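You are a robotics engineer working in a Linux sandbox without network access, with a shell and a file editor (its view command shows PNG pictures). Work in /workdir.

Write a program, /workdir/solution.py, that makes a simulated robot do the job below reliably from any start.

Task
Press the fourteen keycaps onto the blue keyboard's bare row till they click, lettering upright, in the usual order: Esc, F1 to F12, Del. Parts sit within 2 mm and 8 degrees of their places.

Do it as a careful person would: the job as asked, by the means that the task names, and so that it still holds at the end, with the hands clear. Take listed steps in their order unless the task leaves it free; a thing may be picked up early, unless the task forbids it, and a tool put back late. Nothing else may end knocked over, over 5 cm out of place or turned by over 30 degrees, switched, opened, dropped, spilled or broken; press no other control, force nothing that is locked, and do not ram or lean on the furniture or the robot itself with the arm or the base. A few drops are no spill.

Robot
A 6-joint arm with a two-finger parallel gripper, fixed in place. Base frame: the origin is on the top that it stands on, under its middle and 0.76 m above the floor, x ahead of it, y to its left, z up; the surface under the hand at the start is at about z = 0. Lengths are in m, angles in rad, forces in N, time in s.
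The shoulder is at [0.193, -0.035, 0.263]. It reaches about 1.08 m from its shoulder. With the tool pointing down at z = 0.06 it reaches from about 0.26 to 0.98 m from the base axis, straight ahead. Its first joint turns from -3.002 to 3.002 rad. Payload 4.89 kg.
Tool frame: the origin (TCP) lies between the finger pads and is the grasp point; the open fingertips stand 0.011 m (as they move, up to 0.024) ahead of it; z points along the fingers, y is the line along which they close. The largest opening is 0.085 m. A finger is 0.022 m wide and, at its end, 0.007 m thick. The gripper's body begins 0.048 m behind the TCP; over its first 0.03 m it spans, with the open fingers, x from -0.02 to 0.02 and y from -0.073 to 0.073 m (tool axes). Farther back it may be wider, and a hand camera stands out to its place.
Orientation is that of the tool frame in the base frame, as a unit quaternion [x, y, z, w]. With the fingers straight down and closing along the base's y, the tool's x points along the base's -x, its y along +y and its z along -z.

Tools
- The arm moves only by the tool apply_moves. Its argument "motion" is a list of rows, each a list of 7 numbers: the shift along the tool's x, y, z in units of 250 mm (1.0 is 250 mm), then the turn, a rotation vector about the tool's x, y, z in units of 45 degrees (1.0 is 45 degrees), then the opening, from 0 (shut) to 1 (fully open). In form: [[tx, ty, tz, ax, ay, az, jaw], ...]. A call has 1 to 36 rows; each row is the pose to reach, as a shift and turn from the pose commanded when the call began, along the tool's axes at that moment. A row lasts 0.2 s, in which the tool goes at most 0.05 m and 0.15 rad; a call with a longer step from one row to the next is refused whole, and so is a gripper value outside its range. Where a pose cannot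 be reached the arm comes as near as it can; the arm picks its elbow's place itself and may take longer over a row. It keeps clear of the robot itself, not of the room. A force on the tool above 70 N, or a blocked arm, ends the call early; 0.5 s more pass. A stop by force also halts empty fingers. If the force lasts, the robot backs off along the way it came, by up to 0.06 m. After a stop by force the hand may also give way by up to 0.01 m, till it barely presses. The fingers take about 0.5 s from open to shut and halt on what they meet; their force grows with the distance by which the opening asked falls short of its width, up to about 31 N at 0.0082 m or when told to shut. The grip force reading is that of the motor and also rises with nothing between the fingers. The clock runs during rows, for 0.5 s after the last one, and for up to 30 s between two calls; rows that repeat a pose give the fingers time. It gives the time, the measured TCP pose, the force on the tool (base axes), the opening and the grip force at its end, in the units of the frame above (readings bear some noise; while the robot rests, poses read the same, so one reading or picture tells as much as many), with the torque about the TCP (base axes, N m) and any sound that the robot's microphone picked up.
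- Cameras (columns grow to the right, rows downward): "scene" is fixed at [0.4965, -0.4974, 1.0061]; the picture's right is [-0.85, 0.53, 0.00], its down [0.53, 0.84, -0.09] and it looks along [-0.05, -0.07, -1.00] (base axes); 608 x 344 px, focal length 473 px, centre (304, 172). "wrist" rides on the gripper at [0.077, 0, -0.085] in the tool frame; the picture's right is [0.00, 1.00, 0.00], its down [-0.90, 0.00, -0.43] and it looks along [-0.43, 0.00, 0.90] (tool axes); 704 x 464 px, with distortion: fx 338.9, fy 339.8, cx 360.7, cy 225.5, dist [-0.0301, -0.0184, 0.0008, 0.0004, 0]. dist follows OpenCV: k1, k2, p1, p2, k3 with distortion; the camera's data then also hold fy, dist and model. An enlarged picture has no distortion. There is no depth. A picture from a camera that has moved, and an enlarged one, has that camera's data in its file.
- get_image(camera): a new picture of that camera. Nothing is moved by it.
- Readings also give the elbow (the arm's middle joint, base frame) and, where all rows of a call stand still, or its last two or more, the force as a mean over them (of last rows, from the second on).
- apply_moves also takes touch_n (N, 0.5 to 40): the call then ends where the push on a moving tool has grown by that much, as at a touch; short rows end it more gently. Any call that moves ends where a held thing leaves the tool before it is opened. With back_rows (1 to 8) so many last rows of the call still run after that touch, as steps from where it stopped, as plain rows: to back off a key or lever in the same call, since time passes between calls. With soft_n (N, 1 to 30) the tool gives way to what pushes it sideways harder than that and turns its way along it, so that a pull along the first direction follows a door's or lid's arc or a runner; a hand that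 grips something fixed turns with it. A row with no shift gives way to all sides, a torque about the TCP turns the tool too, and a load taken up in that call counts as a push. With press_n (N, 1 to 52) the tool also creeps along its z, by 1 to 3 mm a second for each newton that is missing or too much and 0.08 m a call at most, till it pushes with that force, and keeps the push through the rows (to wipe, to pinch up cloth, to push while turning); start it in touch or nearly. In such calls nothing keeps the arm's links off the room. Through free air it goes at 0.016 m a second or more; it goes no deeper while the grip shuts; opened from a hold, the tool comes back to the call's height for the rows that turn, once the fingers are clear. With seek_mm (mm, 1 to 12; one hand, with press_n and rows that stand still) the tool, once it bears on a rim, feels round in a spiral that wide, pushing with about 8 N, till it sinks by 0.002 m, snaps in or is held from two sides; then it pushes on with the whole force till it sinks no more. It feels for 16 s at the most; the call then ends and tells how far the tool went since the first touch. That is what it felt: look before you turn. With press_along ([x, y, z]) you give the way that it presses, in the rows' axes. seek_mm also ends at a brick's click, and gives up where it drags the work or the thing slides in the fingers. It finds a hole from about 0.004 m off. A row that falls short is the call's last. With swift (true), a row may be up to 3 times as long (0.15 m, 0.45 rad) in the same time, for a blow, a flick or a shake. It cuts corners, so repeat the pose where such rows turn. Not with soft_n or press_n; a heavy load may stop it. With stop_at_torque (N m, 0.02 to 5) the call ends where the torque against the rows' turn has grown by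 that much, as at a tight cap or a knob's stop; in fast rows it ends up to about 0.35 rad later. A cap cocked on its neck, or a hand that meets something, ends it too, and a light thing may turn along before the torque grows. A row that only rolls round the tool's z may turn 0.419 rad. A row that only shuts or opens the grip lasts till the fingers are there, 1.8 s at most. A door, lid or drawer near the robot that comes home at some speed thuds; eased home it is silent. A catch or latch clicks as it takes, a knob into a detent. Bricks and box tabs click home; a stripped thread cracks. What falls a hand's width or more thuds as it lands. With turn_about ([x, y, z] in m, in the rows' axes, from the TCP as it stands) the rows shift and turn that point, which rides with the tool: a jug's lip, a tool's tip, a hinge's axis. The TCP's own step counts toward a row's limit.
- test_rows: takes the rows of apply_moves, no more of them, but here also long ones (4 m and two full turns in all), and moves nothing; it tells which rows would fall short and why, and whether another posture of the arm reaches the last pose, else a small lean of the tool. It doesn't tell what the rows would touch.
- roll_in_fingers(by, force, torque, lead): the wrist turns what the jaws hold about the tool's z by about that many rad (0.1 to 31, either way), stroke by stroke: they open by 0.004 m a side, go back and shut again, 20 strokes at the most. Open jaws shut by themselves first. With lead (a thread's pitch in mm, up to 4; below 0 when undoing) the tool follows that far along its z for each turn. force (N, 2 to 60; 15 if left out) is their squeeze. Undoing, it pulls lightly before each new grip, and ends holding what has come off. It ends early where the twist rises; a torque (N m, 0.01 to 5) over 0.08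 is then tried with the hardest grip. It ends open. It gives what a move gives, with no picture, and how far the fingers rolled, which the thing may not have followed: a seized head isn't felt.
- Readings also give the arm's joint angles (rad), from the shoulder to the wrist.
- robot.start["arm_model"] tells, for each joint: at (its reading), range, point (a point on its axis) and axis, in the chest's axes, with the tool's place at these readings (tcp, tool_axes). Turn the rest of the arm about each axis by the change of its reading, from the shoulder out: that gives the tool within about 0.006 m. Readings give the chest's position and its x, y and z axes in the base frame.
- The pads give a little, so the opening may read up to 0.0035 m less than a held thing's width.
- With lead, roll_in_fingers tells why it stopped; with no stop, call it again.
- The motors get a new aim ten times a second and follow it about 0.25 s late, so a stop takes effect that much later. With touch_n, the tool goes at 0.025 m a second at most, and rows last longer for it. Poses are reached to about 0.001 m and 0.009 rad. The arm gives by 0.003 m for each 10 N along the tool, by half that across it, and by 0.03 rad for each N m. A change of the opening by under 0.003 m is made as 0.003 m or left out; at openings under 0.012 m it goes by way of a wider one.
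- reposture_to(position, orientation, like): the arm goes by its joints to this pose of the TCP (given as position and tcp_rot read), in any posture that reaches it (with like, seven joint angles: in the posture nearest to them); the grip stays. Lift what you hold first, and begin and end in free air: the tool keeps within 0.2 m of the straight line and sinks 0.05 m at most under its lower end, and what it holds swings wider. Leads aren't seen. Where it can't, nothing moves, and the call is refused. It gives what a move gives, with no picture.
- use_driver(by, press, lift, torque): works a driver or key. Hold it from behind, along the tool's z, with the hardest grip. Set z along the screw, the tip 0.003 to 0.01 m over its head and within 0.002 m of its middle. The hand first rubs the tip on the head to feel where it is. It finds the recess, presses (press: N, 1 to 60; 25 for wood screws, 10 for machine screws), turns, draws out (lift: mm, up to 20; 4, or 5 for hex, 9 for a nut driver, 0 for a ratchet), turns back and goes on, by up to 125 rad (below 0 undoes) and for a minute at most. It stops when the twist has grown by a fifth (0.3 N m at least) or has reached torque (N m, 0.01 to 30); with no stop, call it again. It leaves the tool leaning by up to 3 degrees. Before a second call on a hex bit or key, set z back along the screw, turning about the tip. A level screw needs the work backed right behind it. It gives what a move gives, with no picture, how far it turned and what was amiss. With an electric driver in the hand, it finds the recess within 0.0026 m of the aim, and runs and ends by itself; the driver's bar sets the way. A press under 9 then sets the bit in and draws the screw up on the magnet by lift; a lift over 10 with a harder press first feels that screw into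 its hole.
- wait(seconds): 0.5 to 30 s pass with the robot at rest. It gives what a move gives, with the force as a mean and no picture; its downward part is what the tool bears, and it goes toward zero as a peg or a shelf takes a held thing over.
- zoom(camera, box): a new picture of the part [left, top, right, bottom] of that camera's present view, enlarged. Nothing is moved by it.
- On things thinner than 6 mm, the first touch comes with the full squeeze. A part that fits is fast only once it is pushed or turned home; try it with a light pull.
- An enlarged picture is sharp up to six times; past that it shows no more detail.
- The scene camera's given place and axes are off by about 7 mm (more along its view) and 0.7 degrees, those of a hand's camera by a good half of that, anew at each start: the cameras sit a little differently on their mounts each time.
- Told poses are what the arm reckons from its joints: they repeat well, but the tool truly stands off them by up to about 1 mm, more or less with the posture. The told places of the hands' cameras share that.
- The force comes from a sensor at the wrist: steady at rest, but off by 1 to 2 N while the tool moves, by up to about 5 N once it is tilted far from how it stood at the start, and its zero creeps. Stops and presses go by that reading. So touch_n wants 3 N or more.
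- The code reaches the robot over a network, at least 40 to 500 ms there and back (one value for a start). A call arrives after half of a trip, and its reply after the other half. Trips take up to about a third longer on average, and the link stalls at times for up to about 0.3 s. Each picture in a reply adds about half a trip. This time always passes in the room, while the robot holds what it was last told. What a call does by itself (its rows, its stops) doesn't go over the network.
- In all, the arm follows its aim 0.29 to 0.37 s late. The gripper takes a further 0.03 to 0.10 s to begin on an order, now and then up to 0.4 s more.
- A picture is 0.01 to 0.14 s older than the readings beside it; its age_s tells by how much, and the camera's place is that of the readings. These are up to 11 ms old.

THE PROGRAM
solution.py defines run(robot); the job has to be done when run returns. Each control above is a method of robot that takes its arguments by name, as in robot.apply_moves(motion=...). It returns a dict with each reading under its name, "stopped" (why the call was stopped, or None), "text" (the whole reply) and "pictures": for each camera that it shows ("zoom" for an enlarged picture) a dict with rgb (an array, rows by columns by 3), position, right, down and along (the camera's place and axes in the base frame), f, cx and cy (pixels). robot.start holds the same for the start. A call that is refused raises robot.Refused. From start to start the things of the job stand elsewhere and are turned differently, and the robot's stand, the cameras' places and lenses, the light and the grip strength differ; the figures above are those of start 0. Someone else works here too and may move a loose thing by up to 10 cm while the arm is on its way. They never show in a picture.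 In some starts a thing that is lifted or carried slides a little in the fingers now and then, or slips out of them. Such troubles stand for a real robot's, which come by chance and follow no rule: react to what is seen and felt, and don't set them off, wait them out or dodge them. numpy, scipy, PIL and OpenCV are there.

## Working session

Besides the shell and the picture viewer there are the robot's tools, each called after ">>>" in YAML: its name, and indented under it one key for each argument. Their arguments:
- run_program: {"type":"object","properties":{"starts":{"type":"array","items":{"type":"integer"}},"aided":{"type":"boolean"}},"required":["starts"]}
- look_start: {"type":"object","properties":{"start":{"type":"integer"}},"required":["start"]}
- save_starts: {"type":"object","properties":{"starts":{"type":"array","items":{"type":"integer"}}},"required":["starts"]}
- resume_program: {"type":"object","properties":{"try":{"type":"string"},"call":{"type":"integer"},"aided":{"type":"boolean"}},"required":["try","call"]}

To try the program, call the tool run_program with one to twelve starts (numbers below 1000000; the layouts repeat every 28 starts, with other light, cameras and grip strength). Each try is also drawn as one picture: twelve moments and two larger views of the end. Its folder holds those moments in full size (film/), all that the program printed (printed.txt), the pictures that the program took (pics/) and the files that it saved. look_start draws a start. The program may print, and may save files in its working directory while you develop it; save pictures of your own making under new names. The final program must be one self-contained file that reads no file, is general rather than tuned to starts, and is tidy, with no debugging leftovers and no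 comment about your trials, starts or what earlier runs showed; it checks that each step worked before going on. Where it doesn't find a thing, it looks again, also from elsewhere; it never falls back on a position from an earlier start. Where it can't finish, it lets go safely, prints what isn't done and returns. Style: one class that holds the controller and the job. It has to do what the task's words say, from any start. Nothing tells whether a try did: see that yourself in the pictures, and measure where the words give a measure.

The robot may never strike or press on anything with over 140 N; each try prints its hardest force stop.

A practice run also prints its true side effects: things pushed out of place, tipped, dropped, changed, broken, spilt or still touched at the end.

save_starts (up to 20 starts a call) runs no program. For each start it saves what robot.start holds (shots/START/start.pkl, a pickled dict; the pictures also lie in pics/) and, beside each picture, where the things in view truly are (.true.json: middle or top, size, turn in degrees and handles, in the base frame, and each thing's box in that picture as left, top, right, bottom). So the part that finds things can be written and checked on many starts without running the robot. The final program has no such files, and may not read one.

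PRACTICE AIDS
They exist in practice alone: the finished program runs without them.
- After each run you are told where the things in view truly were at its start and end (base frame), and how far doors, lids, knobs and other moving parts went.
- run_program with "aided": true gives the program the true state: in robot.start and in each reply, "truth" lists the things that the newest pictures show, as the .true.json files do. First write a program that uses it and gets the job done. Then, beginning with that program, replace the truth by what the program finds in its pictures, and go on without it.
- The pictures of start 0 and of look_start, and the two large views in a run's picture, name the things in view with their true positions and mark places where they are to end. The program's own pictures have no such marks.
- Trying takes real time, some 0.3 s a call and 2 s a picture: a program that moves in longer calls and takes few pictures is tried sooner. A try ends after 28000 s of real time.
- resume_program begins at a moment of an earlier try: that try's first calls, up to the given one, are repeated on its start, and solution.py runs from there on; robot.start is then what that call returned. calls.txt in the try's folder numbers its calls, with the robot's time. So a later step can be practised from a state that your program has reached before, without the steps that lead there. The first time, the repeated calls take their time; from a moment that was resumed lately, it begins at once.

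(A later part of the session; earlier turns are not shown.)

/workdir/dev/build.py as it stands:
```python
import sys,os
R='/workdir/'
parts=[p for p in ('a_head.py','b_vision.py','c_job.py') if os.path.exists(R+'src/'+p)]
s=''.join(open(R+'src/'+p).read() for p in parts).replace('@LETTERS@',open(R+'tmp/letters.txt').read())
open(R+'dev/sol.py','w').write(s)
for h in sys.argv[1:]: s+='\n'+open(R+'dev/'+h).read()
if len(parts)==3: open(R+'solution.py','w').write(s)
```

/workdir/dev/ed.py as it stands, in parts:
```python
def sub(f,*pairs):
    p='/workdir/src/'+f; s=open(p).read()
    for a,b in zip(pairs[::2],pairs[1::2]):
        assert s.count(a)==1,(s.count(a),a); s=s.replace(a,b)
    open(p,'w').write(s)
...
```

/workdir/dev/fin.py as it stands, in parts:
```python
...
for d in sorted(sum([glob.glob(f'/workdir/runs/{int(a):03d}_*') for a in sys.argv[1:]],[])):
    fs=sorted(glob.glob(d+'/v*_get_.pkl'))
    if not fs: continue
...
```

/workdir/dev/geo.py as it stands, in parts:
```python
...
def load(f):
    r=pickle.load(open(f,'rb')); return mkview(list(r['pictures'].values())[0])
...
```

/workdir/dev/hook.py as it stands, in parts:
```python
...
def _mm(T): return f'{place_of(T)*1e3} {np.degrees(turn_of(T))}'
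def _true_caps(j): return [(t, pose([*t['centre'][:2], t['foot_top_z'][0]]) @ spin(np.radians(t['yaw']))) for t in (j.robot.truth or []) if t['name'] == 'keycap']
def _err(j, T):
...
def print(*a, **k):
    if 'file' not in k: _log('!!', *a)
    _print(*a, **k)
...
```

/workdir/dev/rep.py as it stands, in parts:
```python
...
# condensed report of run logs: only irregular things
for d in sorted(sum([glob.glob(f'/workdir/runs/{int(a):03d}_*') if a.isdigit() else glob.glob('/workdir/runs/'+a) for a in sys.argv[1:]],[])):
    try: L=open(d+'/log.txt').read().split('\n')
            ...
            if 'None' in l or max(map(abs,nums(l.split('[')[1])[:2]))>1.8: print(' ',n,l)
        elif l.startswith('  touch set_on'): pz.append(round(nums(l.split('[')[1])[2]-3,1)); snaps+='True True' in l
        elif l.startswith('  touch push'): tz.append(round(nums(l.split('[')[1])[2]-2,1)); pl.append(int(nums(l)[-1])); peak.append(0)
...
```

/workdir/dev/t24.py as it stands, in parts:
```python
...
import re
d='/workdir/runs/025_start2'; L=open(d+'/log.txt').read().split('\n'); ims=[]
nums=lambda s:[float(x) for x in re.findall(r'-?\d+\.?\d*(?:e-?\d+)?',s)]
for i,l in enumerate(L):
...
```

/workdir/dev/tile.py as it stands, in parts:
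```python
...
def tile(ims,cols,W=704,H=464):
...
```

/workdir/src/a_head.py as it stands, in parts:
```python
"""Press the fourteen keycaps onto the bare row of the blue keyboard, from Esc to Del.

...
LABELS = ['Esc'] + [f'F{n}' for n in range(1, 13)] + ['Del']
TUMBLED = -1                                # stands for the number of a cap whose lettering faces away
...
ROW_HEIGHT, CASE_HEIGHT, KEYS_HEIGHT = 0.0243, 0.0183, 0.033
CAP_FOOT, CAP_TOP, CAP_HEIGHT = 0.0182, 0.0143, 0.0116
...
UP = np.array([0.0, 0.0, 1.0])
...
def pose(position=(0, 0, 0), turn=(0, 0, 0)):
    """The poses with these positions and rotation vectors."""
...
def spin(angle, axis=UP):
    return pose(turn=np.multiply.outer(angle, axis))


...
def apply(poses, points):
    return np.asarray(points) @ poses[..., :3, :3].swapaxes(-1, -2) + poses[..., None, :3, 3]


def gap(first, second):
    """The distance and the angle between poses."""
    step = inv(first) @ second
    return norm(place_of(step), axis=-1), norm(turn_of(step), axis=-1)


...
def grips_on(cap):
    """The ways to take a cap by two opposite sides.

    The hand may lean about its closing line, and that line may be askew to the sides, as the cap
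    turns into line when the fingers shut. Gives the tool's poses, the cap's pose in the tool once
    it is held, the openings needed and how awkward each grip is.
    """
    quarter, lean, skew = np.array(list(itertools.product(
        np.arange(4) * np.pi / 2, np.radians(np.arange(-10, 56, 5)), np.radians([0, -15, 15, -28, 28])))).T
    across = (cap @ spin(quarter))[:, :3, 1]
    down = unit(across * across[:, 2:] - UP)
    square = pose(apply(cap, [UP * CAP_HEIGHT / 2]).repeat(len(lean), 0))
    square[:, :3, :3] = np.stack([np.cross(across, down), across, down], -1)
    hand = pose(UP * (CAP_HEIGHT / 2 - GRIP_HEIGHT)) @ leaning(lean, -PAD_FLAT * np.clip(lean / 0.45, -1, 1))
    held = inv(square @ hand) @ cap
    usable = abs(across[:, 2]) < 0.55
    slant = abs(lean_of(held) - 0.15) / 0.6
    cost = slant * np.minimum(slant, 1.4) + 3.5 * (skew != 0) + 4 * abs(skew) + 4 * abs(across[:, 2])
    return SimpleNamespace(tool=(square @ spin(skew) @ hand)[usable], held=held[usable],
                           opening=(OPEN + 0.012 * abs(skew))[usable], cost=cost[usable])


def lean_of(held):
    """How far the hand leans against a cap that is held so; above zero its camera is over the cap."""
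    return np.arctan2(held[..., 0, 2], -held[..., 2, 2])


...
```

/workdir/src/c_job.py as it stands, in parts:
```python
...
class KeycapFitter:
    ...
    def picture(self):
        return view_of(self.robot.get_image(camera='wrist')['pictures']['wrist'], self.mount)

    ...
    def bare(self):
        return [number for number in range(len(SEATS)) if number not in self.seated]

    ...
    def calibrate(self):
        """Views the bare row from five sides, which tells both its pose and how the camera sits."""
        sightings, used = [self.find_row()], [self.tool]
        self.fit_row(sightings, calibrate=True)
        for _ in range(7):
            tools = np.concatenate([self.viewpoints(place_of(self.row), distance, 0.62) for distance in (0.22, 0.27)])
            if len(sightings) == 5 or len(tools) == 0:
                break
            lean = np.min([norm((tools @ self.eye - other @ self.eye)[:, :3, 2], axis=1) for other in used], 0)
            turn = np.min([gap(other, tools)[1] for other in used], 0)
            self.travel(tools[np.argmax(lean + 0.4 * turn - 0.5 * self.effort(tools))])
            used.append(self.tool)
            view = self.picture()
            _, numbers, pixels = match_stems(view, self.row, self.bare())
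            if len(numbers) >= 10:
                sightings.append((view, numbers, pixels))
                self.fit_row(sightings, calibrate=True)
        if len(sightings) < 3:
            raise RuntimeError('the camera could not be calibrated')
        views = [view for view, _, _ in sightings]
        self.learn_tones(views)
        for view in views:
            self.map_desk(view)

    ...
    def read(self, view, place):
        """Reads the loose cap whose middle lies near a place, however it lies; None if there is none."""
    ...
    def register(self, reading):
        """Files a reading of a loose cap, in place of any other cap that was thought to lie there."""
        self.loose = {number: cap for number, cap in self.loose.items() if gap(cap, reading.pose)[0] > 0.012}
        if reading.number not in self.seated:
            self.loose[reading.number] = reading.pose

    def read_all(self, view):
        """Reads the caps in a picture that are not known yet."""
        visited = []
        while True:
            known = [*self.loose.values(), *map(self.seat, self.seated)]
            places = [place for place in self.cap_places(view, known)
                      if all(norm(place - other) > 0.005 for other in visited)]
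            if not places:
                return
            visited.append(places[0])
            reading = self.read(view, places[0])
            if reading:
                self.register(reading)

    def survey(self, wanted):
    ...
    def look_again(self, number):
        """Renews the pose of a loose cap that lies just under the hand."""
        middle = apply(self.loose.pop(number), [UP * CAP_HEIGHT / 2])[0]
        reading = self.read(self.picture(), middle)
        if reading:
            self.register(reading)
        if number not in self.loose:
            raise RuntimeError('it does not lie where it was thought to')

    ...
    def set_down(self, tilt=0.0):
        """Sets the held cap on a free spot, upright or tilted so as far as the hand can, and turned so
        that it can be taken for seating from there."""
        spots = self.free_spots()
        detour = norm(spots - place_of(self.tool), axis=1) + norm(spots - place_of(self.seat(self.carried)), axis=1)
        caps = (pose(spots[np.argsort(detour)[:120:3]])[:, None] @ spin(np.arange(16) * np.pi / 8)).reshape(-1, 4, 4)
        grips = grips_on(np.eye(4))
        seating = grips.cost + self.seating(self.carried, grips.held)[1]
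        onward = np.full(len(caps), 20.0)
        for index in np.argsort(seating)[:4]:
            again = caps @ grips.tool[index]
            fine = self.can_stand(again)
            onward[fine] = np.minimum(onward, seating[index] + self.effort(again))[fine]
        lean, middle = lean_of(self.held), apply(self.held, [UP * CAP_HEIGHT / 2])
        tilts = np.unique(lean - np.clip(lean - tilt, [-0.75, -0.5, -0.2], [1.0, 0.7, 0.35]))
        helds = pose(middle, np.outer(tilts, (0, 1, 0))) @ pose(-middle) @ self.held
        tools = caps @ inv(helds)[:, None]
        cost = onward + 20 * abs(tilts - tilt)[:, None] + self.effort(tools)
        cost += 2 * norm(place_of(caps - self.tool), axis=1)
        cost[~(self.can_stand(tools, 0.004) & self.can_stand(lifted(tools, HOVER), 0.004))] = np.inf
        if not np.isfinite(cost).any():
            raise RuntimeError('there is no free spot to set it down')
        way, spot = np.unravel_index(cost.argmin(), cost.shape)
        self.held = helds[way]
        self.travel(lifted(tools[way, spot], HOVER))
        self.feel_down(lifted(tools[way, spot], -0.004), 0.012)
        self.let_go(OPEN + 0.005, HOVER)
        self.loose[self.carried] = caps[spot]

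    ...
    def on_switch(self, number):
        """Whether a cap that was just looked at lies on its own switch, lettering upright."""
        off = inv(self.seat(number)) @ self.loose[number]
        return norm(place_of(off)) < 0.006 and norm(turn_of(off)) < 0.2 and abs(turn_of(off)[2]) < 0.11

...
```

View /workdir/dev/o.png

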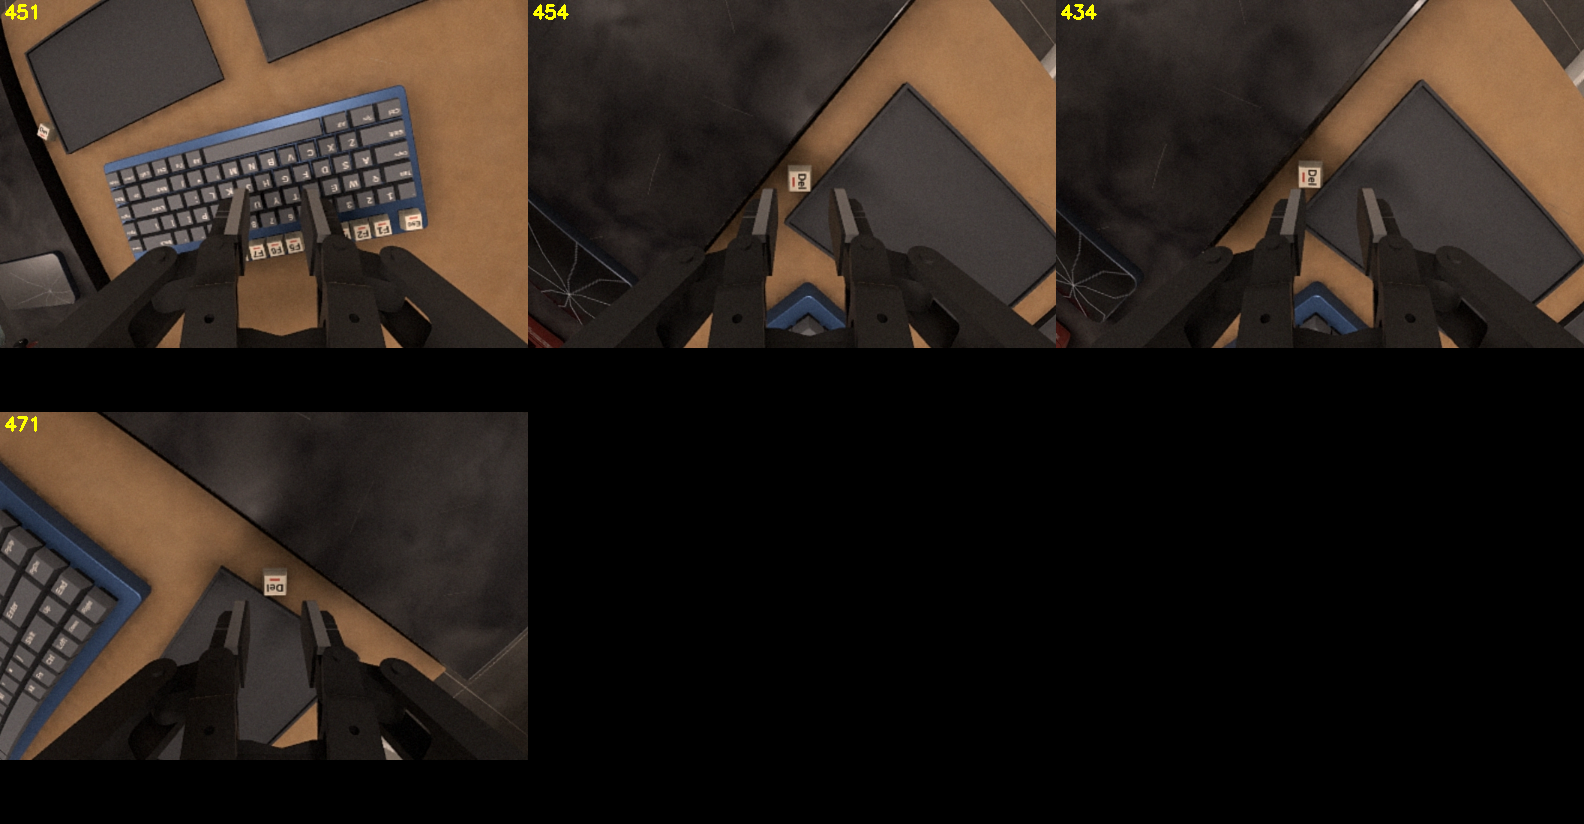

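```bash
cd /workdir/dev; cat > e2.py <<'EOF'
from ed import *
sub('c_job.py','''        reading = self.read(self.picture(), middle)
        if reading:
            self.register(reading)
        if number not in self.loose:
''','''        view = self.picture()
        self.register(self.read(view, middle))
        if number not in self.loose:
            self.read_all(view)
        if number not in self.loose:
''','''            reading = self.read(view, places[0])
            if reading:
                self.register(reading)
''','''            self.register(self.read(view, places[0]))
''','''        self.loose = {number: cap for number, cap in self.loose.items() if gap(cap, reading.pose)[0] > 0.012}
        if reading.number not in self.seated:
            self.loose[reading.number] = reading.pose
''','''        if reading is None:
            return
        self.loose = {number: cap for number, cap in self.loose.items()
                      if norm(middle_of(cap) - middle_of(reading.pose)) > 0.012}
        if reading.number not in self.seated:
            self.loose[reading.number] = reading.pose
        if set(self.bare()) <= set(self.loose):
            self.loose.pop(TUMBLED, None)
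''','''        middle = apply(self.loose.pop(number), [UP * CAP_HEIGHT / 2])[0]
''','''        middle = middle_of(self.loose.pop(number))
''','''lean_of(self.held), apply(self.held, [UP * CAP_HEIGHT / 2])''','''lean_of(self.held), middle_of(self.held)''')
sub('a_head.py','''def lean_of(held):''','''def middle_of(cap):
    return apply(cap, [UP * CAP_HEIGHT / 2])[0]


def lean_of(held):''','''    square = pose(apply(cap, [UP * CAP_HEIGHT / 2]).repeat(len(lean), 0))''','''    square = pose(np.tile(middle_of(cap), (len(lean), 1)))''')
EOF
python3 e2.py; python3 build.py hook.py
cat > t25.py <<'EOF'
from lib import *
import re
nums=lambda s:[float(x) for x in re.findall(r'-?\d+\.?\d*(?:e-?\d+)?',s)]
R=[]
for d in sorted(sum([glob.glob(f'/workdir/runs/{int(a):03d}_*') for a in sys.argv[1:]],[])):
    fs=sorted(glob.glob(d+'/v*_get_.pkl'))
    T=pickle.load(open(fs[-1],'rb'))['truth']
    if not T: continue
    kb=[t for t in T if 'keyboard' in t['name']][0]
    row=pose([*kb['centre'][:2],kb['foot_top_z'][0]+ROW_HEIGHT])@spin(np.radians(kb['yaw']))@pose((0,.053,0))
    C=[t for t in T if t['name']=='keycap']; P=apply(inv(row),[t['centre'] for t in C]); o=np.argsort(P[:,0])
    if len(C)<14: continue
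    yaw=[(C[i]['yaw']-kb['yaw']+180)%360-180 for i in o]
    for l in open(d+'/log.txt'):
        if l.startswith('  touch set_on'): t=nums(l.split('[')[1])
        if l.startswith('  held') and 'ERR' in l: h=nums(l.split('ERR')[1])
        if l.startswith('  sits'):
            n=LABELS.index(l.split()[1]); v=nums(l.split('[',1)[1]); R.append((v[5],yaw[n],v[0],v[1],v[2],t[2]-3,t[3]))
            if abs(v[5])>2.2 or abs(yaw[n])>2.2: print(d[-12:],l.strip(),'final',yaw[n],'touch',t,'held err',h[:6])
R=np.array(R); print(len(R),'std sits',R[:,0].std(),'final',R[:,1].std(),'diff',(R[:,0]-R[:,1]).std(), abs(R[:,0]-R[:,1]).max())
EOF
python3 t25.py 17 18 19 20 27
```

```text
Traceback (most recent call last):
  File "/workdir/dev/t25.py", line 18, in <module>
    n=LABELS.index(l.split()[1]); v=nums(l.split('[',1)[1]); R.append((v[5],yaw[n],v[0],v[1],v[2],t[2]-3,t[3]))
                                                                                                  ^
NameError: name 't' is not defined. Did you mean: 'T'?
```

```bash
cd /workdir/dev; python3 t25.py 20 27 | cut -c1-220
```

```text
/020_start11 sits Esc True 0.997 [ 0.16 -0.28  1.15] [-0.   -0.    4.36] final 4.0 touch [-0.44, 0.36, 4.32, 5.0] held err [-0.02, 0.44, -0.19, -0.07, 0.31, -0.03]
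/020_start17 sits Esc True 0.997 [ 0.59 -0.04  1.16] [-0.   -0.    0.18] final -35.0 touch [0.15, -0.33, 4.62, 10.0] held err [0.73, 0.27, 0.12, 0.01, -0.02, 0.74]
/020_start18 sits F1 True 0.998 [0.17 0.31 0.28] [-0.    0.   -0.07] final -156.0 touch [0.13, -0.49, 2.99, 16.0] held err [-0.32, 0.05, -0.88, -0.02, -0.39, -0.37]
s/020_start7 sits F5 True 0.999 [0.68 0.21 0.82] [-0.  -0.  -2.9] final -3.0 touch [0.16, 0.15, 3.94, 9.0] held err [-0.16, 0.49, -0.28, -0.16, -0.19, -0.05]
/027_start56 sits F1 True 0.998 [0.19 0.42 1.11] [ 0.   -0.   -3.04] final -3.0 touch [-0.12, 0.17, 4.06, 10.0] held err [-1.11, -0.31, 0.78, 0.02, 0.18, -0.17]
/027_start57 sits F4 True 0.998 [ 0.34  0.19 -0.08] [ 0.   -0.   -4.34] final -4.0 touch [0.25, 0.1, 3.27, 9.0] held err [0.95, -0.07, -0.82, 0.02, -0.04, 0.06]
/027_start57 sits F9 True 0.997 [-0.38 -0.36  0.41] [ 0.   0.  -2.3] final -1.0 touch [-0.05, 0.16, 3.98, 10.0] held err [0.08, -0.74, -0.21, -0.25, -0.28, 0.38]
/027_start61 sits F6 True 0.998 [0.21 0.15 0.3 ] [-0.   -0.    2.51] final 3.0 touch [-0.18, 0.24, 3.78, 10.0] held err [0.82, 0.13, -0.5, -0.27, 0.17, 0.43]
/027_start62 sits F11 True 0.998 [-0.22 -0.07  0.87] [-0.    0.    5.75] final 5.0 touch [0.39, 0.17, 3.79, 5.0] held err [-0.12, 0.66, -0.15, -0.01, -0.11, -0.08]
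/027_start64 sits Del True 0.998 [0.59 0.07 0.3 ] [ 0.   -0.    3.62] final 4.0 touch [0.22, 0.74, 3.73, 1.0] held err [0.73, 0.61, -1.38, -0.13, -0.54, -0.46]
/027_start65 sits Esc True 0.996 [-0.43 -0.35  0.5 ] [-0.    0.   -3.25] final -4.0 touch [-0.1, 0.33, 3.69, 5.0] held err [-1.29, 1.36, 0.05, 0.05, -0.33, -0.4]
/027_start66 sits F5 True 0.998 [0.22 0.16 0.68] [ 0.   -0.   -5.05] final -5.0 touch [-0.06, 0.4, 3.68, 35.0] held err [0.0, 0.8, 0.08, 0.01, 0.21, 0.08]
220 std sits 0.9154363589418585 final 10.782610541174368 diff 10.751118131740748 155.93
```

```bash
cd /workdir/dev; sed -i 's/abs(turn_of(off)\[2\]) < 0.11/abs(turn_of(off)[2]) < 0.1/' ../src/c_job.py; python3 build.py hook.py; python3 -c "import sol"; grep -n "turn_of(off)" ../solution.py
```

```text
1121:        return norm(place_of(off)) < 0.006 and norm(turn_of(off)) < 0.2 and abs(turn_of(off)[2]) < 0.1
```

>>> run_program:
  starts: [99,100,103,104,105,107,108,111,97,110,96,88]
  aided: true

```text
start 99: the program ran to its end; ended at 782 s after 454 calls; force stops 0; side effects: none; picture: runs/028_start99/film.png
truly, at the start (base frame, m): blue keyboard middle [0.712, 0.377, -0.003], turned -107.0 degrees; keycap middle [0.377, 0.524, -0.014], turned 86.0 degrees; keycap middle [0.615, 0.56, -0.014], turned 61.0 degrees; keycap middle [0.544, 0.56, -0.01], turned 87.0 degrees; keycap middle [0.789, 0.657, -0.014], turned -93.0 degrees; keycap middle [0.498, 0.478, -0.01], turned 127.0 degrees; keycap middle [0.346, 0.495, -0.014], turned 47.0 degrees; keycap middle [0.57, 0.731, -0.014], turned -89.0 degrees; keycap middle [0.854, 0.543, -0.014], turned 173.0 degrees; keycap middle [0.53, 0.605, -0.01], turned 135.0 degrees; keycap middle [0.595, 0.765, -0.014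], turned -19.0 degrees; keycap middle [0.655, 0.687, -0.01], turned -56.0 degrees; keycap middle [0.531, 0.713, -0.014], turned 65.0 degrees; keycap middle [0.84, 0.605, -0.014], turned -66.0 degrees; keycap middle [0.497, 0.67, -0.014], turned -45.0 degrees; drying tray middle [0.495, 0.506, -0.016], turned -135.0 degrees
truly, at the end (base frame, m): blue keyboard middle [0.712, 0.377, -0.003], turned -107.0 degrees; keycap middle [0.805, 0.498, 0.01], turned -107.0 degrees; keycap middle [0.797, 0.471, 0.01], turned -107.0 degrees; keycap middle [0.791, 0.453, 0.01], turned -112.0 degrees; keycap middle [0.786, 0.434, 0.01], turned -107.0 degrees; keycap middle [0.78, 0.416, 0.01], turned -107.0 degrees; keycap middle [0.772, 0.389, 0.01], turned -107.0 degrees; keycap middle [0.767, 0.371, 0.01], turned -107.0 degrees; keycap middle [0.761, 0.352, 0.01], turned -107.0 degrees; keycap middle [0.756, 0.334, 0.01], turned -107.0 degrees; keycap middle [0.747, 0.307, 0.01], turned -107.0 degrees; keycap middle [0.742, 0.289, 0.01], turned -107.0 degrees; keycap middle [0.736, 0.27, 0.01], turned -107.0 degrees; keycap middle [0.731, 0.252, 0.01], turned -107.0 degrees; keycap middle [0.722, 0.225, 0.01], turned -107.0 degrees; drying tray middle [0.495, 0.507, -0.016], turned -135.0 degrees
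F5: it does not lie where it was thought to
All fourteen caps clicked into place.
calls 454 time 781.9 cpu 28

start 100: the program ran to its end; ended at 681 s after 431 calls; force stops 0; side effects: none; picture: runs/028_start100/film.png
truly, at the start (base frame, m): blue keyboard middle [0.643, 0.25, -0.003], turned 39.0 degrees; keycap middle [0.428, 0.429, -0.014], turned 70.0 degrees; keycap middle [0.6, 0.503, -0.01], turned -7.0 degrees; keycap middle [0.649, 0.443, -0.014], turned 178.0 degrees; keycap middle [0.635, 0.687, -0.014], turned -66.0 degrees; keycap middle [0.436, 0.249, -0.01], turned -131.0 degrees; keycap middle [0.533, 0.328, -0.01], turned -88.0 degrees; keycap middle [0.488, 0.3, -0.01], turned 133.0 degrees; keycap middle [0.678, 0.476, -0.014], turned -132.0 degrees; keycap middle [0.344, 0.396, -0.014], turned -146.0 degrees; keycap middle [0.804, 0.467, -0.014], turned -123.0 degrees; keycap middle [0.791, 0.566, -0.014], turned 132.0 degrees; keycap middle [0.51, 0.378, -0.01], turned 142.0 degrees; keycap middle [0.487, 0.407, -0.01], turned 35.0 degrees; keycap middle [0.395, 0.311, -0.01], turned 160.0 degrees; drying tray middle [0.468, 0.327, -0.016], turned -136.0 degrees
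truly, at the end (base frame, m): blue keyboard middle [0.643, 0.25, -0.003], turned 39.0 degrees; keycap middle [0.497, 0.204, 0.01], turned 38.0 degrees; keycap middle [0.52, 0.222, 0.01], turned 38.0 degrees; keycap middle [0.534, 0.234, 0.01], turned 38.0 degrees; keycap middle [0.549, 0.245, 0.01], turned 38.0 degrees; keycap middle [0.564, 0.257, 0.01], turned 38.0 degrees; keycap middle [0.587, 0.275, 0.01], turned 38.0 degrees; keycap middle [0.602, 0.287, 0.01], turned 38.0 degrees; keycap middle [0.616, 0.299, 0.01], turned 38.0 degrees; keycap middle [0.631, 0.311, 0.01], turned 38.0 degrees; keycap middle [0.654, 0.329, 0.01], turned 41.0 degrees; keycap middle [0.669, 0.34, 0.01], turned 38.0 degrees; keycap middle [0.683, 0.352, 0.01], turned 39.0 degrees; keycap middle [0.698, 0.364, 0.01], turned 40.0 degrees; keycap middle [0.721, 0.382, 0.01], turned 39.0 degrees; drying tray middle [0.468, 0.327, -0.016], turned -136.0 degrees
All fourteen caps clicked into place.
calls 431 time 681.4 cpu 28

start 103: the program ran to its end; ended at 741 s after 467 calls; force stops 0; side effects: none; picture: runs/028_start103/film.png
truly, at the start (base frame, m): blue keyboard middle [0.663, 0.435, -0.003], turned -135.0 degrees; keycap middle [0.374, 0.526, -0.014], turned -90.0 degrees; keycap middle [0.678, 0.79, -0.014], turned 180.0 degrees; keycap middle [0.308, 0.467, -0.014], turned 160.0 degrees; keycap middle [0.524, 0.539, -0.01], turned 36.0 degrees; keycap middle [0.828, 0.673, -0.014], turned 117.0 degrees; keycap middle [0.511, 0.287, -0.014], turned 103.0 degrees; keycap middle [0.568, 0.744, -0.014], turned 138.0 degrees; keycap middle [0.617, 0.785, -0.014], turned 175.0 degrees; keycap middle [0.416, 0.578, -0.014], turned 94.0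 degrees; keycap middle [0.624, 0.658, -0.01], turned -31.0 degrees; keycap middle [0.493, 0.662, -0.014], turned -100.0 degrees; keycap middle [0.434, 0.403, -0.01], turned 64.0 degrees; keycap middle [0.553, 0.704, -0.014], turned 89.0 degrees; keycap middle [0.479, 0.516, -0.01], turned -144.0 degrees; bath lid middle [0.422, -0.153, 0.134], turned to -0.0 degrees (shut 0.0, open 105.0)
truly, at the end (base frame, m): blue keyboard middle [0.663, 0.435, -0.003], turned -135.0 degrees; keycap middle [0.802, 0.498, 0.01], turned -135.0 degrees; keycap middle [0.782, 0.477, 0.01], turned -135.0 degrees; keycap middle [0.769, 0.464, 0.01], turned -135.0 degrees; keycap middle [0.755, 0.45, 0.01], turned -135.0 degrees; keycap middle [0.742, 0.437, 0.01], turned -135.0 degrees; keycap middle [0.722, 0.417, 0.01], turned -135.0 degrees; keycap middle [0.708, 0.403, 0.01], turned -135.0 degrees; keycap middle [0.695, 0.39, 0.01], turned -135.0 degrees; keycap middle [0.681, 0.376, 0.01], turned -135.0 degrees; keycap middle [0.661, 0.356, 0.01], turned -135.0 degrees; keycap middle [0.648, 0.342, 0.01], turned -135.0 degrees; keycap middle [0.634, 0.329, 0.01], turned -135.0 degrees; keycap middle [0.621, 0.315, 0.01], turned -135.0 degrees; keycap middle [0.601, 0.295, 0.01], turned -135.0 degrees; drying tray middle [0.46, 0.471, -0.016], turned -135.0 degrees
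truly, parts that move: bath lid turns from 0 (shut) to 105 (open) degrees: -0 at the start, -0 to -0 on the way, -0 at the end
All fourteen caps clicked into place.
calls 467 time 740.8 cpu 25

start 104: the program ran to its end; ended at 743 s after 438 calls; force stops 0; side effects: none; picture: runs/028_start104/film.png
truly, at the start (base frame, m): blue keyboard middle [0.666, 0.278, -0.003], turned 44.0 degrees; keycap middle [0.433, 0.216, -0.014], turned 55.0 degrees; keycap middle [0.724, 0.628, -0.014], turned -49.0 degrees; keycap middle [0.588, 0.391, -0.014], turned -95.0 degrees; keycap middle [0.405, 0.481, -0.014], turned 167.0 degrees; keycap middle [0.476, 0.383, -0.01], turned 155.0 degrees; keycap middle [0.637, 0.437, -0.014], turned -22.0 degrees; keycap middle [0.442, 0.438, -0.01], turned -126.0 degrees; keycap middle [0.359, 0.436, -0.014], turned -64.0 degrees; keycap middle [0.552, 0.327, -0.014], turned 24.0 degrees; keycap middle [0.589, 0.666, -0.014], turned 107.0 degrees; keycap middle [0.496, 0.555, -0.014], turned 152.0 degrees; keycap middle [0.293, 0.375, -0.014], turned 150.0 degrees; keycap middle [0.499, 0.271, -0.014], turned -133.0 degrees; keycap middle [0.441, 0.543, -0.014], turned -143.0 degrees; drying tray middle [0.424, 0.365, -0.016], turned -135.0 degrees
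truly, at the end (base frame, m): blue keyboard middle [0.666, 0.278, -0.003], turned 44.0 degrees; keycap middle [0.525, 0.218, 0.01], turned 44.0 degrees; keycap middle [0.546, 0.238, 0.01], turned 44.0 degrees; keycap middle [0.559, 0.251, 0.01], turned 46.0 degrees; keycap middle [0.573, 0.264, 0.01], turned 44.0 degrees; keycap middle [0.587, 0.277, 0.01], turned 44.0 degrees; keycap middle [0.607, 0.297, 0.01], turned 44.0 degrees; keycap middle [0.621, 0.31, 0.01], turned 44.0 degrees; keycap middle [0.635, 0.323, 0.01], turned 43.0 degrees; keycap middle [0.649, 0.337, 0.01], turned 46.0 degrees; keycap middle [0.669, 0.356, 0.01], turned 44.0 degrees; keycap middle [0.683, 0.37, 0.01], turned 44.0 degrees; keycap middle [0.697, 0.383, 0.01], turned 44.0 degrees; keycap middle [0.71, 0.396, 0.01], turned 44.0 degrees; keycap middle [0.731, 0.416, 0.01], turned 43.0 degrees; drying tray middle [0.424, 0.365, -0.016], turned -135.0 degrees
F8: it does not lie where it was thought to
All fourteen caps clicked into place.
calls 438 time 743.0 cpu 19

start 105: the program ran to its end; ended at 890 s after 561 calls; force stops 0; side effects: none; picture: runs/028_start105/film.png
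truly, at the start (base frame, m): blue keyboard middle [0.692, 0.313, -0.003], turned -114.0 degrees; keycap middle [0.491, 0.637, -0.014], turned -113.0 degrees; keycap middle [0.672, 0.523, -0.014], turned 163.0 degrees; keycap middle [0.313, 0.445, -0.014], turned 72.0 degrees; keycap middle [0.59, 0.593, -0.01], turned -79.0 degrees; keycap middle [0.809, 0.501, -0.014], turned -94.0 degrees; keycap middle [0.327, 0.494, -0.014], turned -24.0 degrees; keycap middle [0.606, 0.763, -0.014], turned -53.0 degrees; keycap middle [0.563, 0.529, -0.01], turned -54.0 degrees; keycap middle [0.699, 0.727, -0.014], turned 145.0 degrees; keycap middle [0.472, 0.459, -0.01], turned -36.0 degrees; keycap middle [0.619, 0.701, -0.01], turned -139.0 degrees; keycap middle [0.547, 0.705, -0.014], turned -31.0 degrees; keycap middle [0.4, 0.387, -0.01], turned 178.0 degrees; keycap middle [0.382, 0.533, -0.014], turned -67.0 degrees; warming plate middle [0.516, -0.007, 0.025], turned -135.0 degrees
truly, at the end (base frame, m): blue keyboard middle [0.692, 0.313, -0.003], turned -114.0 degrees; keycap middle [0.8, 0.42, 0.01], turned -111.0 degrees; keycap middle [0.788, 0.394, 0.01], turned -114.0 degrees; keycap middle [0.78, 0.377, 0.01], turned -114.0 degrees; keycap middle [0.772, 0.36, 0.01], turned -114.0 degrees; keycap middle [0.765, 0.342, 0.01], turned -111.0 degrees; keycap middle [0.753, 0.316, 0.01], turned -114.0 degrees; keycap middle [0.745, 0.299, 0.01], turned -114.0 degrees; keycap middle [0.737, 0.282, 0.01], turned -114.0 degrees; keycap middle [0.729, 0.264, 0.01], turned -115.0 degrees; keycap middle [0.718, 0.238, 0.01], turned -114.0 degrees; keycap middle [0.71, 0.221, 0.01], turned -115.0 degrees; keycap middle [0.702, 0.203, 0.01], turned -114.0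 degrees; keycap middle [0.694, 0.186, 0.01], turned -117.0 degrees; keycap middle [0.682, 0.16, 0.01], turned -113.0 degrees; drying tray middle [0.444, 0.419, -0.016], turned -126.0 degrees
F2: it does not go onto its switch
F10: it did not stay on its switch
All fourteen caps clicked into place.
calls 561 time 889.7 cpu 25

start 107: the program ran to its end; ended at 835 s after 499 calls; force stops 0; side effects: none; picture: runs/028_start107/film.png
truly, at the start (base frame, m): blue keyboard middle [0.3, -0.66, -0.003], turned 126.0 degrees; keycap middle [0.381, -0.564, -0.014], turned -134.0 degrees; keycap middle [0.635, -0.762, -0.014], turned 23.0 degrees; keycap middle [0.575, -0.544, -0.01], turned -116.0 degrees; keycap middle [0.667, -0.502, -0.014], turned 30.0 degrees; keycap middle [0.527, -0.717, -0.014], turned 98.0 degrees; keycap middle [0.301, -0.445, -0.014], turned 11.0 degrees; keycap middle [0.739, -0.671, -0.014], turned 68.0 degrees; keycap middle [0.578, -0.418, -0.014], turned 52.0 degrees; keycap middle [0.656, -0.658, -0.01], turned 91.0 degrees; keycap middle [0.497, -0.348, -0.014], turned -104.0 degrees; keycap middle [0.621, -0.443, -0.014], turned -126.0 degrees; keycap middle [0.464, -0.644, -0.014], turned 153.0 degrees; keycap middle [0.716, -0.709, -0.014], turned 102.0 degrees; keycap middle [0.735, -0.582, -0.014], turned -15.0 degrees; warming plate middle [-0.007, -0.516, 0.025], turned 135.0 degrees
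truly, at the end (base frame, m): blue keyboard middle [0.3, -0.66, -0.003], turned 127.0 degrees; keycap middle [0.341, -0.807, 0.01], turned 126.0 degrees; keycap middle [0.324, -0.784, 0.01], turned 127.0 degrees; keycap middle [0.313, -0.769, 0.01], turned 126.0 degrees; keycap middle [0.302, -0.753, 0.01], turned 127.0 degrees; keycap middle [0.29, -0.738, 0.01], turned 126.0 degrees; keycap middle [0.273, -0.715, 0.01], turned 127.0 degrees; keycap middle [0.262, -0.7, 0.01], turned 126.0 degrees; keycap middle [0.251, -0.684, 0.01], turned 128.0 degrees; keycap middle [0.239, -0.669, 0.01], turned 126.0 degrees; keycap middle [0.222, -0.646, 0.01], turned 126.0 degrees; keycap middle [0.211, -0.631, 0.01], turned 126.0 degrees; keycap middle [0.2, -0.616, 0.01], turned 127.0 degrees; keycap middle [0.188, -0.6, 0.01], turned 127.0 degrees; keycap middle [0.171, -0.577, 0.01], turned 127.0 degrees; drying tray middle [0.436, -0.424, -0.016], turned 135.0 degrees
All fourteen caps clicked into place.
calls 499 time 835.4 cpu 22

start 108: the program ran to its end; ended at 914 s after 525 calls; force stops 0; side effects: none; picture: runs/028_start108/film.png
truly, at the start (base frame, m): blue keyboard middle [0.78, -0.205, -0.003], turned 180.0 degrees; keycap middle [0.644, 0.063, -0.014], turned -101.0 degrees; keycap middle [0.777, 0.045, -0.014], turned 90.0 degrees; keycap middle [0.898, -0.008, -0.01], turned 120.0 degrees; keycap middle [0.79, 0.083, -0.014], turned -84.0 degrees; keycap middle [0.546, 0.062, -0.014], turned 20.0 degrees; keycap middle [0.744, 0.001, -0.01], turned 110.0 degrees; keycap middle [0.736, -0.332, -0.014], turned 104.0 degrees; keycap middle [0.965, 0.061, -0.014], turned 26.0 degrees; keycap middle [0.857, 0.043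, -0.014], turned 49.0 degrees; keycap middle [0.962, -0.07, -0.01], turned 172.0 degrees; keycap middle [0.851, 0.087, -0.014], turned 165.0 degrees; keycap middle [0.629, -0.056, -0.01], turned -66.0 degrees; keycap middle [0.825, -0.061, -0.01], turned -115.0 degrees; keycap middle [0.705, 0.065, -0.014], turned 78.0 degrees; warming plate dial middle [0.372, -0.313, 0.03], turned to -90.0 degrees (shut -90.0, open 90.0)
truly, at the end (base frame, m): blue keyboard middle [0.78, -0.205, -0.003], turned -180.0 degrees; keycap middle [0.923, -0.259, 0.01], turned 180.0 degrees; keycap middle [0.894, -0.259, 0.01], turned 180.0 degrees; keycap middle [0.875, -0.259, 0.01], turned 179.0 degrees; keycap middle [0.856, -0.259, 0.01], turned -180.0 degrees; keycap middle [0.837, -0.259, 0.01], turned 179.0 degrees; keycap middle [0.809, -0.259, 0.01], turned 180.0 degrees; keycap middle [0.79, -0.259, 0.01], turned 180.0 degrees; keycap middle [0.771, -0.259, 0.01], turned -175.0 degrees; keycap middle [0.751, -0.259, 0.01], turned 180.0 degrees; keycap middle [0.723, -0.259, 0.01], turned 180.0 degrees; keycap middle [0.704, -0.259, 0.01], turned 180.0 degrees; keycap middle [0.685, -0.259, 0.01], turned -180.0 degrees; keycap middle [0.666, -0.259, 0.01], turned 180.0 degrees; keycap middle [0.637, -0.259, 0.01], turned -180.0 degrees; drying tray middle [0.658, -0.042, -0.016], turned 180.0 degrees
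truly, parts that move: warming plate dial turns from -90 (shut) to 90 (open) degrees: -90 at the start, -90 to -90 on the way, -90 at the end
F9: it slipped out of the fingers
All fourteen caps clicked into place.
calls 525 time 914.2 cpu 39

start 111: the program ran to its end; ended at 649 s after 419 calls; force stops 0; side effects: none; picture: runs/028_start111/film.png
truly, at the start (base frame, m): blue keyboard middle [0.581, 0.327, -0.003], turned -129.0 degrees; keycap middle [0.459, 0.63, -0.014], turned 96.0 degrees; keycap middle [0.636, 0.721, -0.014], turned -124.0 degrees; keycap middle [0.372, 0.533, -0.014], turned -73.0 degrees; keycap middle [0.503, 0.665, -0.014], turned 100.0 degrees; keycap middle [0.326, 0.357, -0.01], turned 54.0 degrees; keycap middle [0.269, 0.408, -0.014], turned -89.0 degrees; keycap middle [0.327, 0.493, -0.014], turned 65.0 degrees; keycap middle [0.61, 0.576, -0.01], turned -137.0 degrees; keycap middle [0.298, 0.443, -0.014], turned 32.0 degrees; keycap middle [0.775, 0.569, -0.014], turned 50.0 degrees; keycap middle [0.733, 0.46, -0.014], turned 164.0 degrees; keycap middle [0.392, 0.362, -0.01], turned -135.0 degrees; keycap middle [0.423, 0.469, -0.01], turned 133.0 degrees; keycap middle [0.433, 0.599, -0.014], turned 86.0 degrees; drying tray middle [0.389, 0.4, -0.016], turned -135.0 degrees
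truly, at the end (base frame, m): blue keyboard middle [0.581, 0.327, -0.003], turned -129.0 degrees; keycap middle [0.712, 0.405, 0.01], turned -129.0 degrees; keycap middle [0.694, 0.382, 0.01], turned -128.0 degrees; keycap middle [0.683, 0.367, 0.01], turned -129.0 degrees; keycap middle [0.671, 0.353, 0.01], turned -129.0 degrees; keycap middle [0.659, 0.338, 0.01], turned -129.0 degrees; keycap middle [0.641, 0.315, 0.01], turned -128.0 degrees; keycap middle [0.629, 0.3, 0.01], turned -128.0 degrees; keycap middle [0.617, 0.285, 0.01], turned -129.0 degrees; keycap middle [0.605, 0.271, 0.01], turned -133.0 degrees; keycap middle [0.588, 0.248, 0.01], turned -129.0 degrees; keycap middle [0.576, 0.233, 0.01], turned -129.0 degrees; keycap middle [0.564, 0.218, 0.01], turned -129.0 degrees; keycap middle [0.552, 0.204, 0.01], turned -128.0 degrees; keycap middle [0.534, 0.181, 0.01], turned -129.0 degrees; drying tray middle [0.389, 0.4, -0.016], turned -135.0 degrees
All fourteen caps clicked into place.
calls 419 time 648.7 cpu 19

start 97: the program ran to its end; ended at 805 s after 493 calls; force stops 0; side effects: none; picture: runs/028_start97/film.png
truly, at the start (base frame, m): blue keyboard middle [0.329, -0.072, 0.017], turned 91.0 degrees; keycap middle [0.605, 0.177, 0.006], turned 167.0 degrees; keycap middle [0.508, 0.051, 0.01], turned 127.0 degrees; keycap middle [0.534, -0.182, 0.01], turned 177.0 degrees; keycap middle [0.609, -0.014, 0.006], turned -41.0 degrees; keycap middle [0.612, 0.094, 0.006], turned 85.0 degrees; keycap middle [0.502, -0.033, 0.006], turned 166.0 degrees; keycap middle [0.616, -0.115, 0.006], turned -146.0 degrees; keycap middle [0.319, -0.303, 0.006], turned -113.0 degrees; keycap middle [0.548, -0.078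, 0.01], turned -73.0 degrees; keycap middle [0.612, -0.073, 0.006], turned 81.0 degrees; keycap middle [0.614, -0.188, 0.006], turned 71.0 degrees; keycap middle [0.352, 0.138, 0.006], turned -75.0 degrees; keycap middle [0.361, -0.276, 0.006], turned -19.0 degrees; keycap middle [0.474, 0.21, 0.006], turned 173.0 degrees; cracked phone middle [0.312, 0.325, 0.024], turned 174.0 degrees
truly, at the end (base frame, m): blue keyboard middle [0.329, -0.072, 0.017], turned 91.0 degrees; keycap middle [0.278, -0.217, 0.03], turned 91.0 degrees; keycap middle [0.278, -0.188, 0.03], turned 91.0 degrees; keycap middle [0.277, -0.169, 0.03], turned 92.0 degrees; keycap middle [0.277, -0.15, 0.03], turned 92.0 degrees; keycap middle [0.276, -0.131, 0.03], turned 91.0 degrees; keycap middle [0.276, -0.102, 0.03], turned 92.0 degrees; keycap middle [0.275, -0.083, 0.03], turned 91.0 degrees; keycap middle [0.275, -0.064, 0.03], turned 91.0 degrees; keycap middle [0.274, -0.045, 0.03], turned 91.0 degrees; keycap middle [0.273, -0.017, 0.03], turned 91.0 degrees; keycap middle [0.273, 0.002, 0.03], turned 91.0 degrees; keycap middle [0.273, 0.021, 0.03], turned 92.0 degrees; keycap middle [0.272, 0.041, 0.03], turned 92.0 degrees; keycap middle [0.271, 0.069, 0.03], turned 92.0 degrees; drying tray middle [0.508, -0.152, 0.004], turned 90.0 degrees
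F12: no way to grip it was found
All fourteen caps clicked into place.
calls 493 time 805.3 cpu 28

start 110: the program ran to its end; ended at 737 s after 490 calls; force stops 0; side effects: none; picture: runs/028_start110/film.png
truly, at the start (base frame, m): blue keyboard middle [0.761, 0.411, -0.003], turned -138.0 degrees; keycap middle [0.462, 0.496, -0.01], turned -111.0 degrees; keycap middle [0.605, 0.586, -0.01], turned -160.0 degrees; keycap middle [0.534, 0.508, -0.01], turned -40.0 degrees; keycap middle [0.592, 0.632, -0.01], turned 45.0 degrees; keycap middle [0.575, 0.744, -0.014], turned 48.0 degrees; keycap middle [0.369, 0.518, -0.014], turned -72.0 degrees; keycap middle [0.833, 0.639, -0.014], turned -143.0 degrees; keycap middle [0.561, 0.427, -0.014], turned 106.0 degrees; keycap middle [0.429, 0.572, -0.014], turned 39.0 degrees; keycap middle [0.535, 0.303, -0.014], turned -69.0 degrees; keycap middle [0.688, 0.549, -0.014], turned 40.0 degrees; keycap middle [0.623, 0.482, -0.014], turned 14.0 degrees; keycap middle [0.765, 0.586, -0.014], turned -84.0 degrees; keycap middle [0.545, 0.606, -0.01], turned 163.0 degrees; warming plate dial middle [0.449, 0.077, 0.03], turned to -90.0 degrees (shut -90.0, open 90.0)
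truly, at the end (base frame, m): blue keyboard middle [0.761, 0.411, -0.003], turned -138.0 degrees; keycap middle [0.904, 0.465, 0.01], turned -138.0 degrees; keycap middle [0.883, 0.446, 0.01], turned -141.0 degrees; keycap middle [0.868, 0.433, 0.01], turned -139.0 degrees; keycap middle [0.854, 0.421, 0.01], turned -139.0 degrees; keycap middle [0.84, 0.408, 0.01], turned -138.0 degrees; keycap middle [0.819, 0.389, 0.01], turned -138.0 degrees; keycap middle [0.804, 0.377, 0.01], turned -138.0 degrees; keycap middle [0.79, 0.364, 0.01], turned -139.0 degrees; keycap middle [0.776, 0.351, 0.01], turned -139.0 degrees; keycap middle [0.754, 0.332, 0.01], turned -138.0 degrees; keycap middle [0.74, 0.32, 0.01], turned -138.0 degrees; keycap middle [0.726, 0.307, 0.01], turned -135.0 degrees; keycap middle [0.712, 0.294, 0.01], turned -138.0 degrees; keycap middle [0.69, 0.275, 0.01], turned -138.0 degrees; drying tray middle [0.632, 0.644, -0.016], turned -135.0 degrees
truly, parts that move: warming plate dial turns from -90 (shut) to 90 (open) degrees: -90 at the start, -90 to -90 on the way, -90 at the end
F1: the fingers did not shut on it
F10: it slipped out of the fingers
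All fourteen caps clicked into place.
calls 490 time 736.8 cpu 33

start 96: the program ran to its end; ended at 860 s after 499 calls; force stops 0; side effects: none; picture: runs/028_start96/film.png
truly, at the start (base frame, m): blue keyboard middle [0.873, -0.254, -0.003], turned 161.0 degrees; keycap middle [0.796, -0.004, -0.01], turned -74.0 degrees; keycap middle [1.051, -0.014, -0.01], turned -83.0 degrees; keycap middle [0.644, 0.073, -0.014], turned -149.0 degrees; keycap middle [1.09, 0.007, -0.01], turned 144.0 degrees; keycap middle [0.682, -0.041, -0.01], turned -52.0 degrees; keycap middle [0.731, 0.114, -0.014], turned -29.0 degrees; keycap middle [0.994, -0.041, -0.01], turned -32.0 degrees; keycap middle [1.034, 0.098, -0.014], turned 135.0 degrees; keycap middle [0.753, -0.015, -0.01], turned -27.0 degrees; keycap middle [0.882, 0.107, -0.014], turned -89.0 degrees; keycap middle [0.937, 0.111, -0.014], turned -90.0 degrees; keycap middle [0.727, -0.061, -0.01], turned 178.0 degrees; keycap middle [0.952, -0.038, -0.01], turned 67.0 degrees; keycap middle [0.725, 0.073, -0.014], turned -22.0 degrees; bath lid middle [0.24, -0.407, 0.134], turned to -0.0 degrees (shut 0.0, open 105.0)
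truly, at the end (base frame, m): blue keyboard middle [0.873, -0.254, -0.003], turned 161.0 degrees; keycap middle [0.991, -0.351, 0.01], turned 163.0 degrees; keycap middle [0.964, -0.342, 0.01], turned 161.0 degrees; keycap middle [0.946, -0.336, 0.01], turned 161.0 degrees; keycap middle [0.928, -0.33, 0.01], turned 161.0 degrees; keycap middle [0.91, -0.323, 0.01], turned 160.0 degrees; keycap middle [0.883, -0.314, 0.01], turned 161.0 degrees; keycap middle [0.865, -0.308, 0.01], turned 161.0 degrees; keycap middle [0.847, -0.302, 0.01], turned 161.0 degrees; keycap middle [0.829, -0.296, 0.01], turned 162.0 degrees; keycap middle [0.802, -0.286, 0.01], turned 161.0 degrees; keycap middle [0.783, -0.28, 0.01], turned 160.0 degrees; keycap middle [0.765, -0.274, 0.01], turned 160.0 degrees; keycap middle [0.747, -0.268, 0.01], turned 159.0 degrees; keycap middle [0.72, -0.259, 0.01], turned 161.0 degrees; drying tray middle [0.753, -0.033, -0.016], turned 177.0 degrees
truly, parts that move: bath lid turns from 0 (shut) to 105 (open) degrees: -0 at the start, -0 to -0 on the way, -0 at the end
F2: a move was stopped
All fourteen caps clicked into place.
calls 499 time 859.9 cpu 26

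start 88: the program ran to its end; ended at 672 s after 449 calls; force stops 0; side effects: none; picture: runs/028_start88/film.png
truly, at the start (base frame, m): blue keyboard middle [0.347, -0.023, 0.017], turned 90.0 degrees; keycap middle [0.484, 0.024, 0.01], turned -156.0 degrees; keycap middle [0.532, 0.024, 0.01], turned 174.0 degrees; keycap middle [0.536, -0.078, 0.01], turned 7.0 degrees; keycap middle [0.607, -0.156, 0.006], turned 101.0 degrees; keycap middle [0.602, 0.164, 0.006], turned -105.0 degrees; keycap middle [0.414, 0.191, 0.006], turned 65.0 degrees; keycap middle [0.612, -0.261, 0.006], turned 57.0 degrees; keycap middle [0.248, -0.216, 0.006], turned 16.0 degrees; keycap middle [0.523, 0.07, 0.01], turned -37.0 degrees; keycap middle [0.635, 0.016, 0.006], turned 53.0 degrees; keycap middle [0.561, -0.303, 0.006], turned -37.0 degrees; keycap middle [0.62, -0.075, 0.006], turned -49.0 degrees; keycap middle [0.422, -0.215, 0.006], turned 154.0 degrees; keycap middle [0.479, -0.063, 0.01], turned -150.0 degrees; drying tray middle [0.508, 0.092, 0.004], turned 90.0 degrees
truly, at the end (base frame, m): blue keyboard middle [0.347, -0.023, 0.017], turned 90.0 degrees; keycap middle [0.293, -0.166, 0.03], turned 90.0 degrees; keycap middle [0.293, -0.137, 0.03], turned 90.0 degrees; keycap middle [0.293, -0.118, 0.03], turned 90.0 degrees; keycap middle [0.293, -0.099, 0.03], turned 90.0 degrees; keycap middle [0.293, -0.08, 0.03], turned 90.0 degrees; keycap middle [0.293, -0.051, 0.03], turned 90.0 degrees; keycap middle [0.293, -0.032, 0.03], turned 90.0 degrees; keycap middle [0.293, -0.013, 0.03], turned 90.0 degrees; keycap middle [0.293, 0.006, 0.03], turned 90.0 degrees; keycap middle [0.293, 0.034, 0.03], turned 90.0 degrees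; keycap middle [0.293, 0.053, 0.03], turned 90.0 degrees; keycap middle [0.293, 0.072, 0.03], turned 90.0 degrees; keycap middle [0.293, 0.091, 0.03], turned 90.0 degrees; keycap middle [0.293, 0.12, 0.03], turned 90.0 degrees; drying tray middle [0.508, -0.152, 0.004], turned 90.0 degrees
truly, parts that move: warming plate dial turns from -90 (shut) to 90 (open) degrees: -90 at the start, -90 to -90 on the way, -90 at the end
All fourteen caps clicked into place.
calls 449 time 672.3 cpu 22
```

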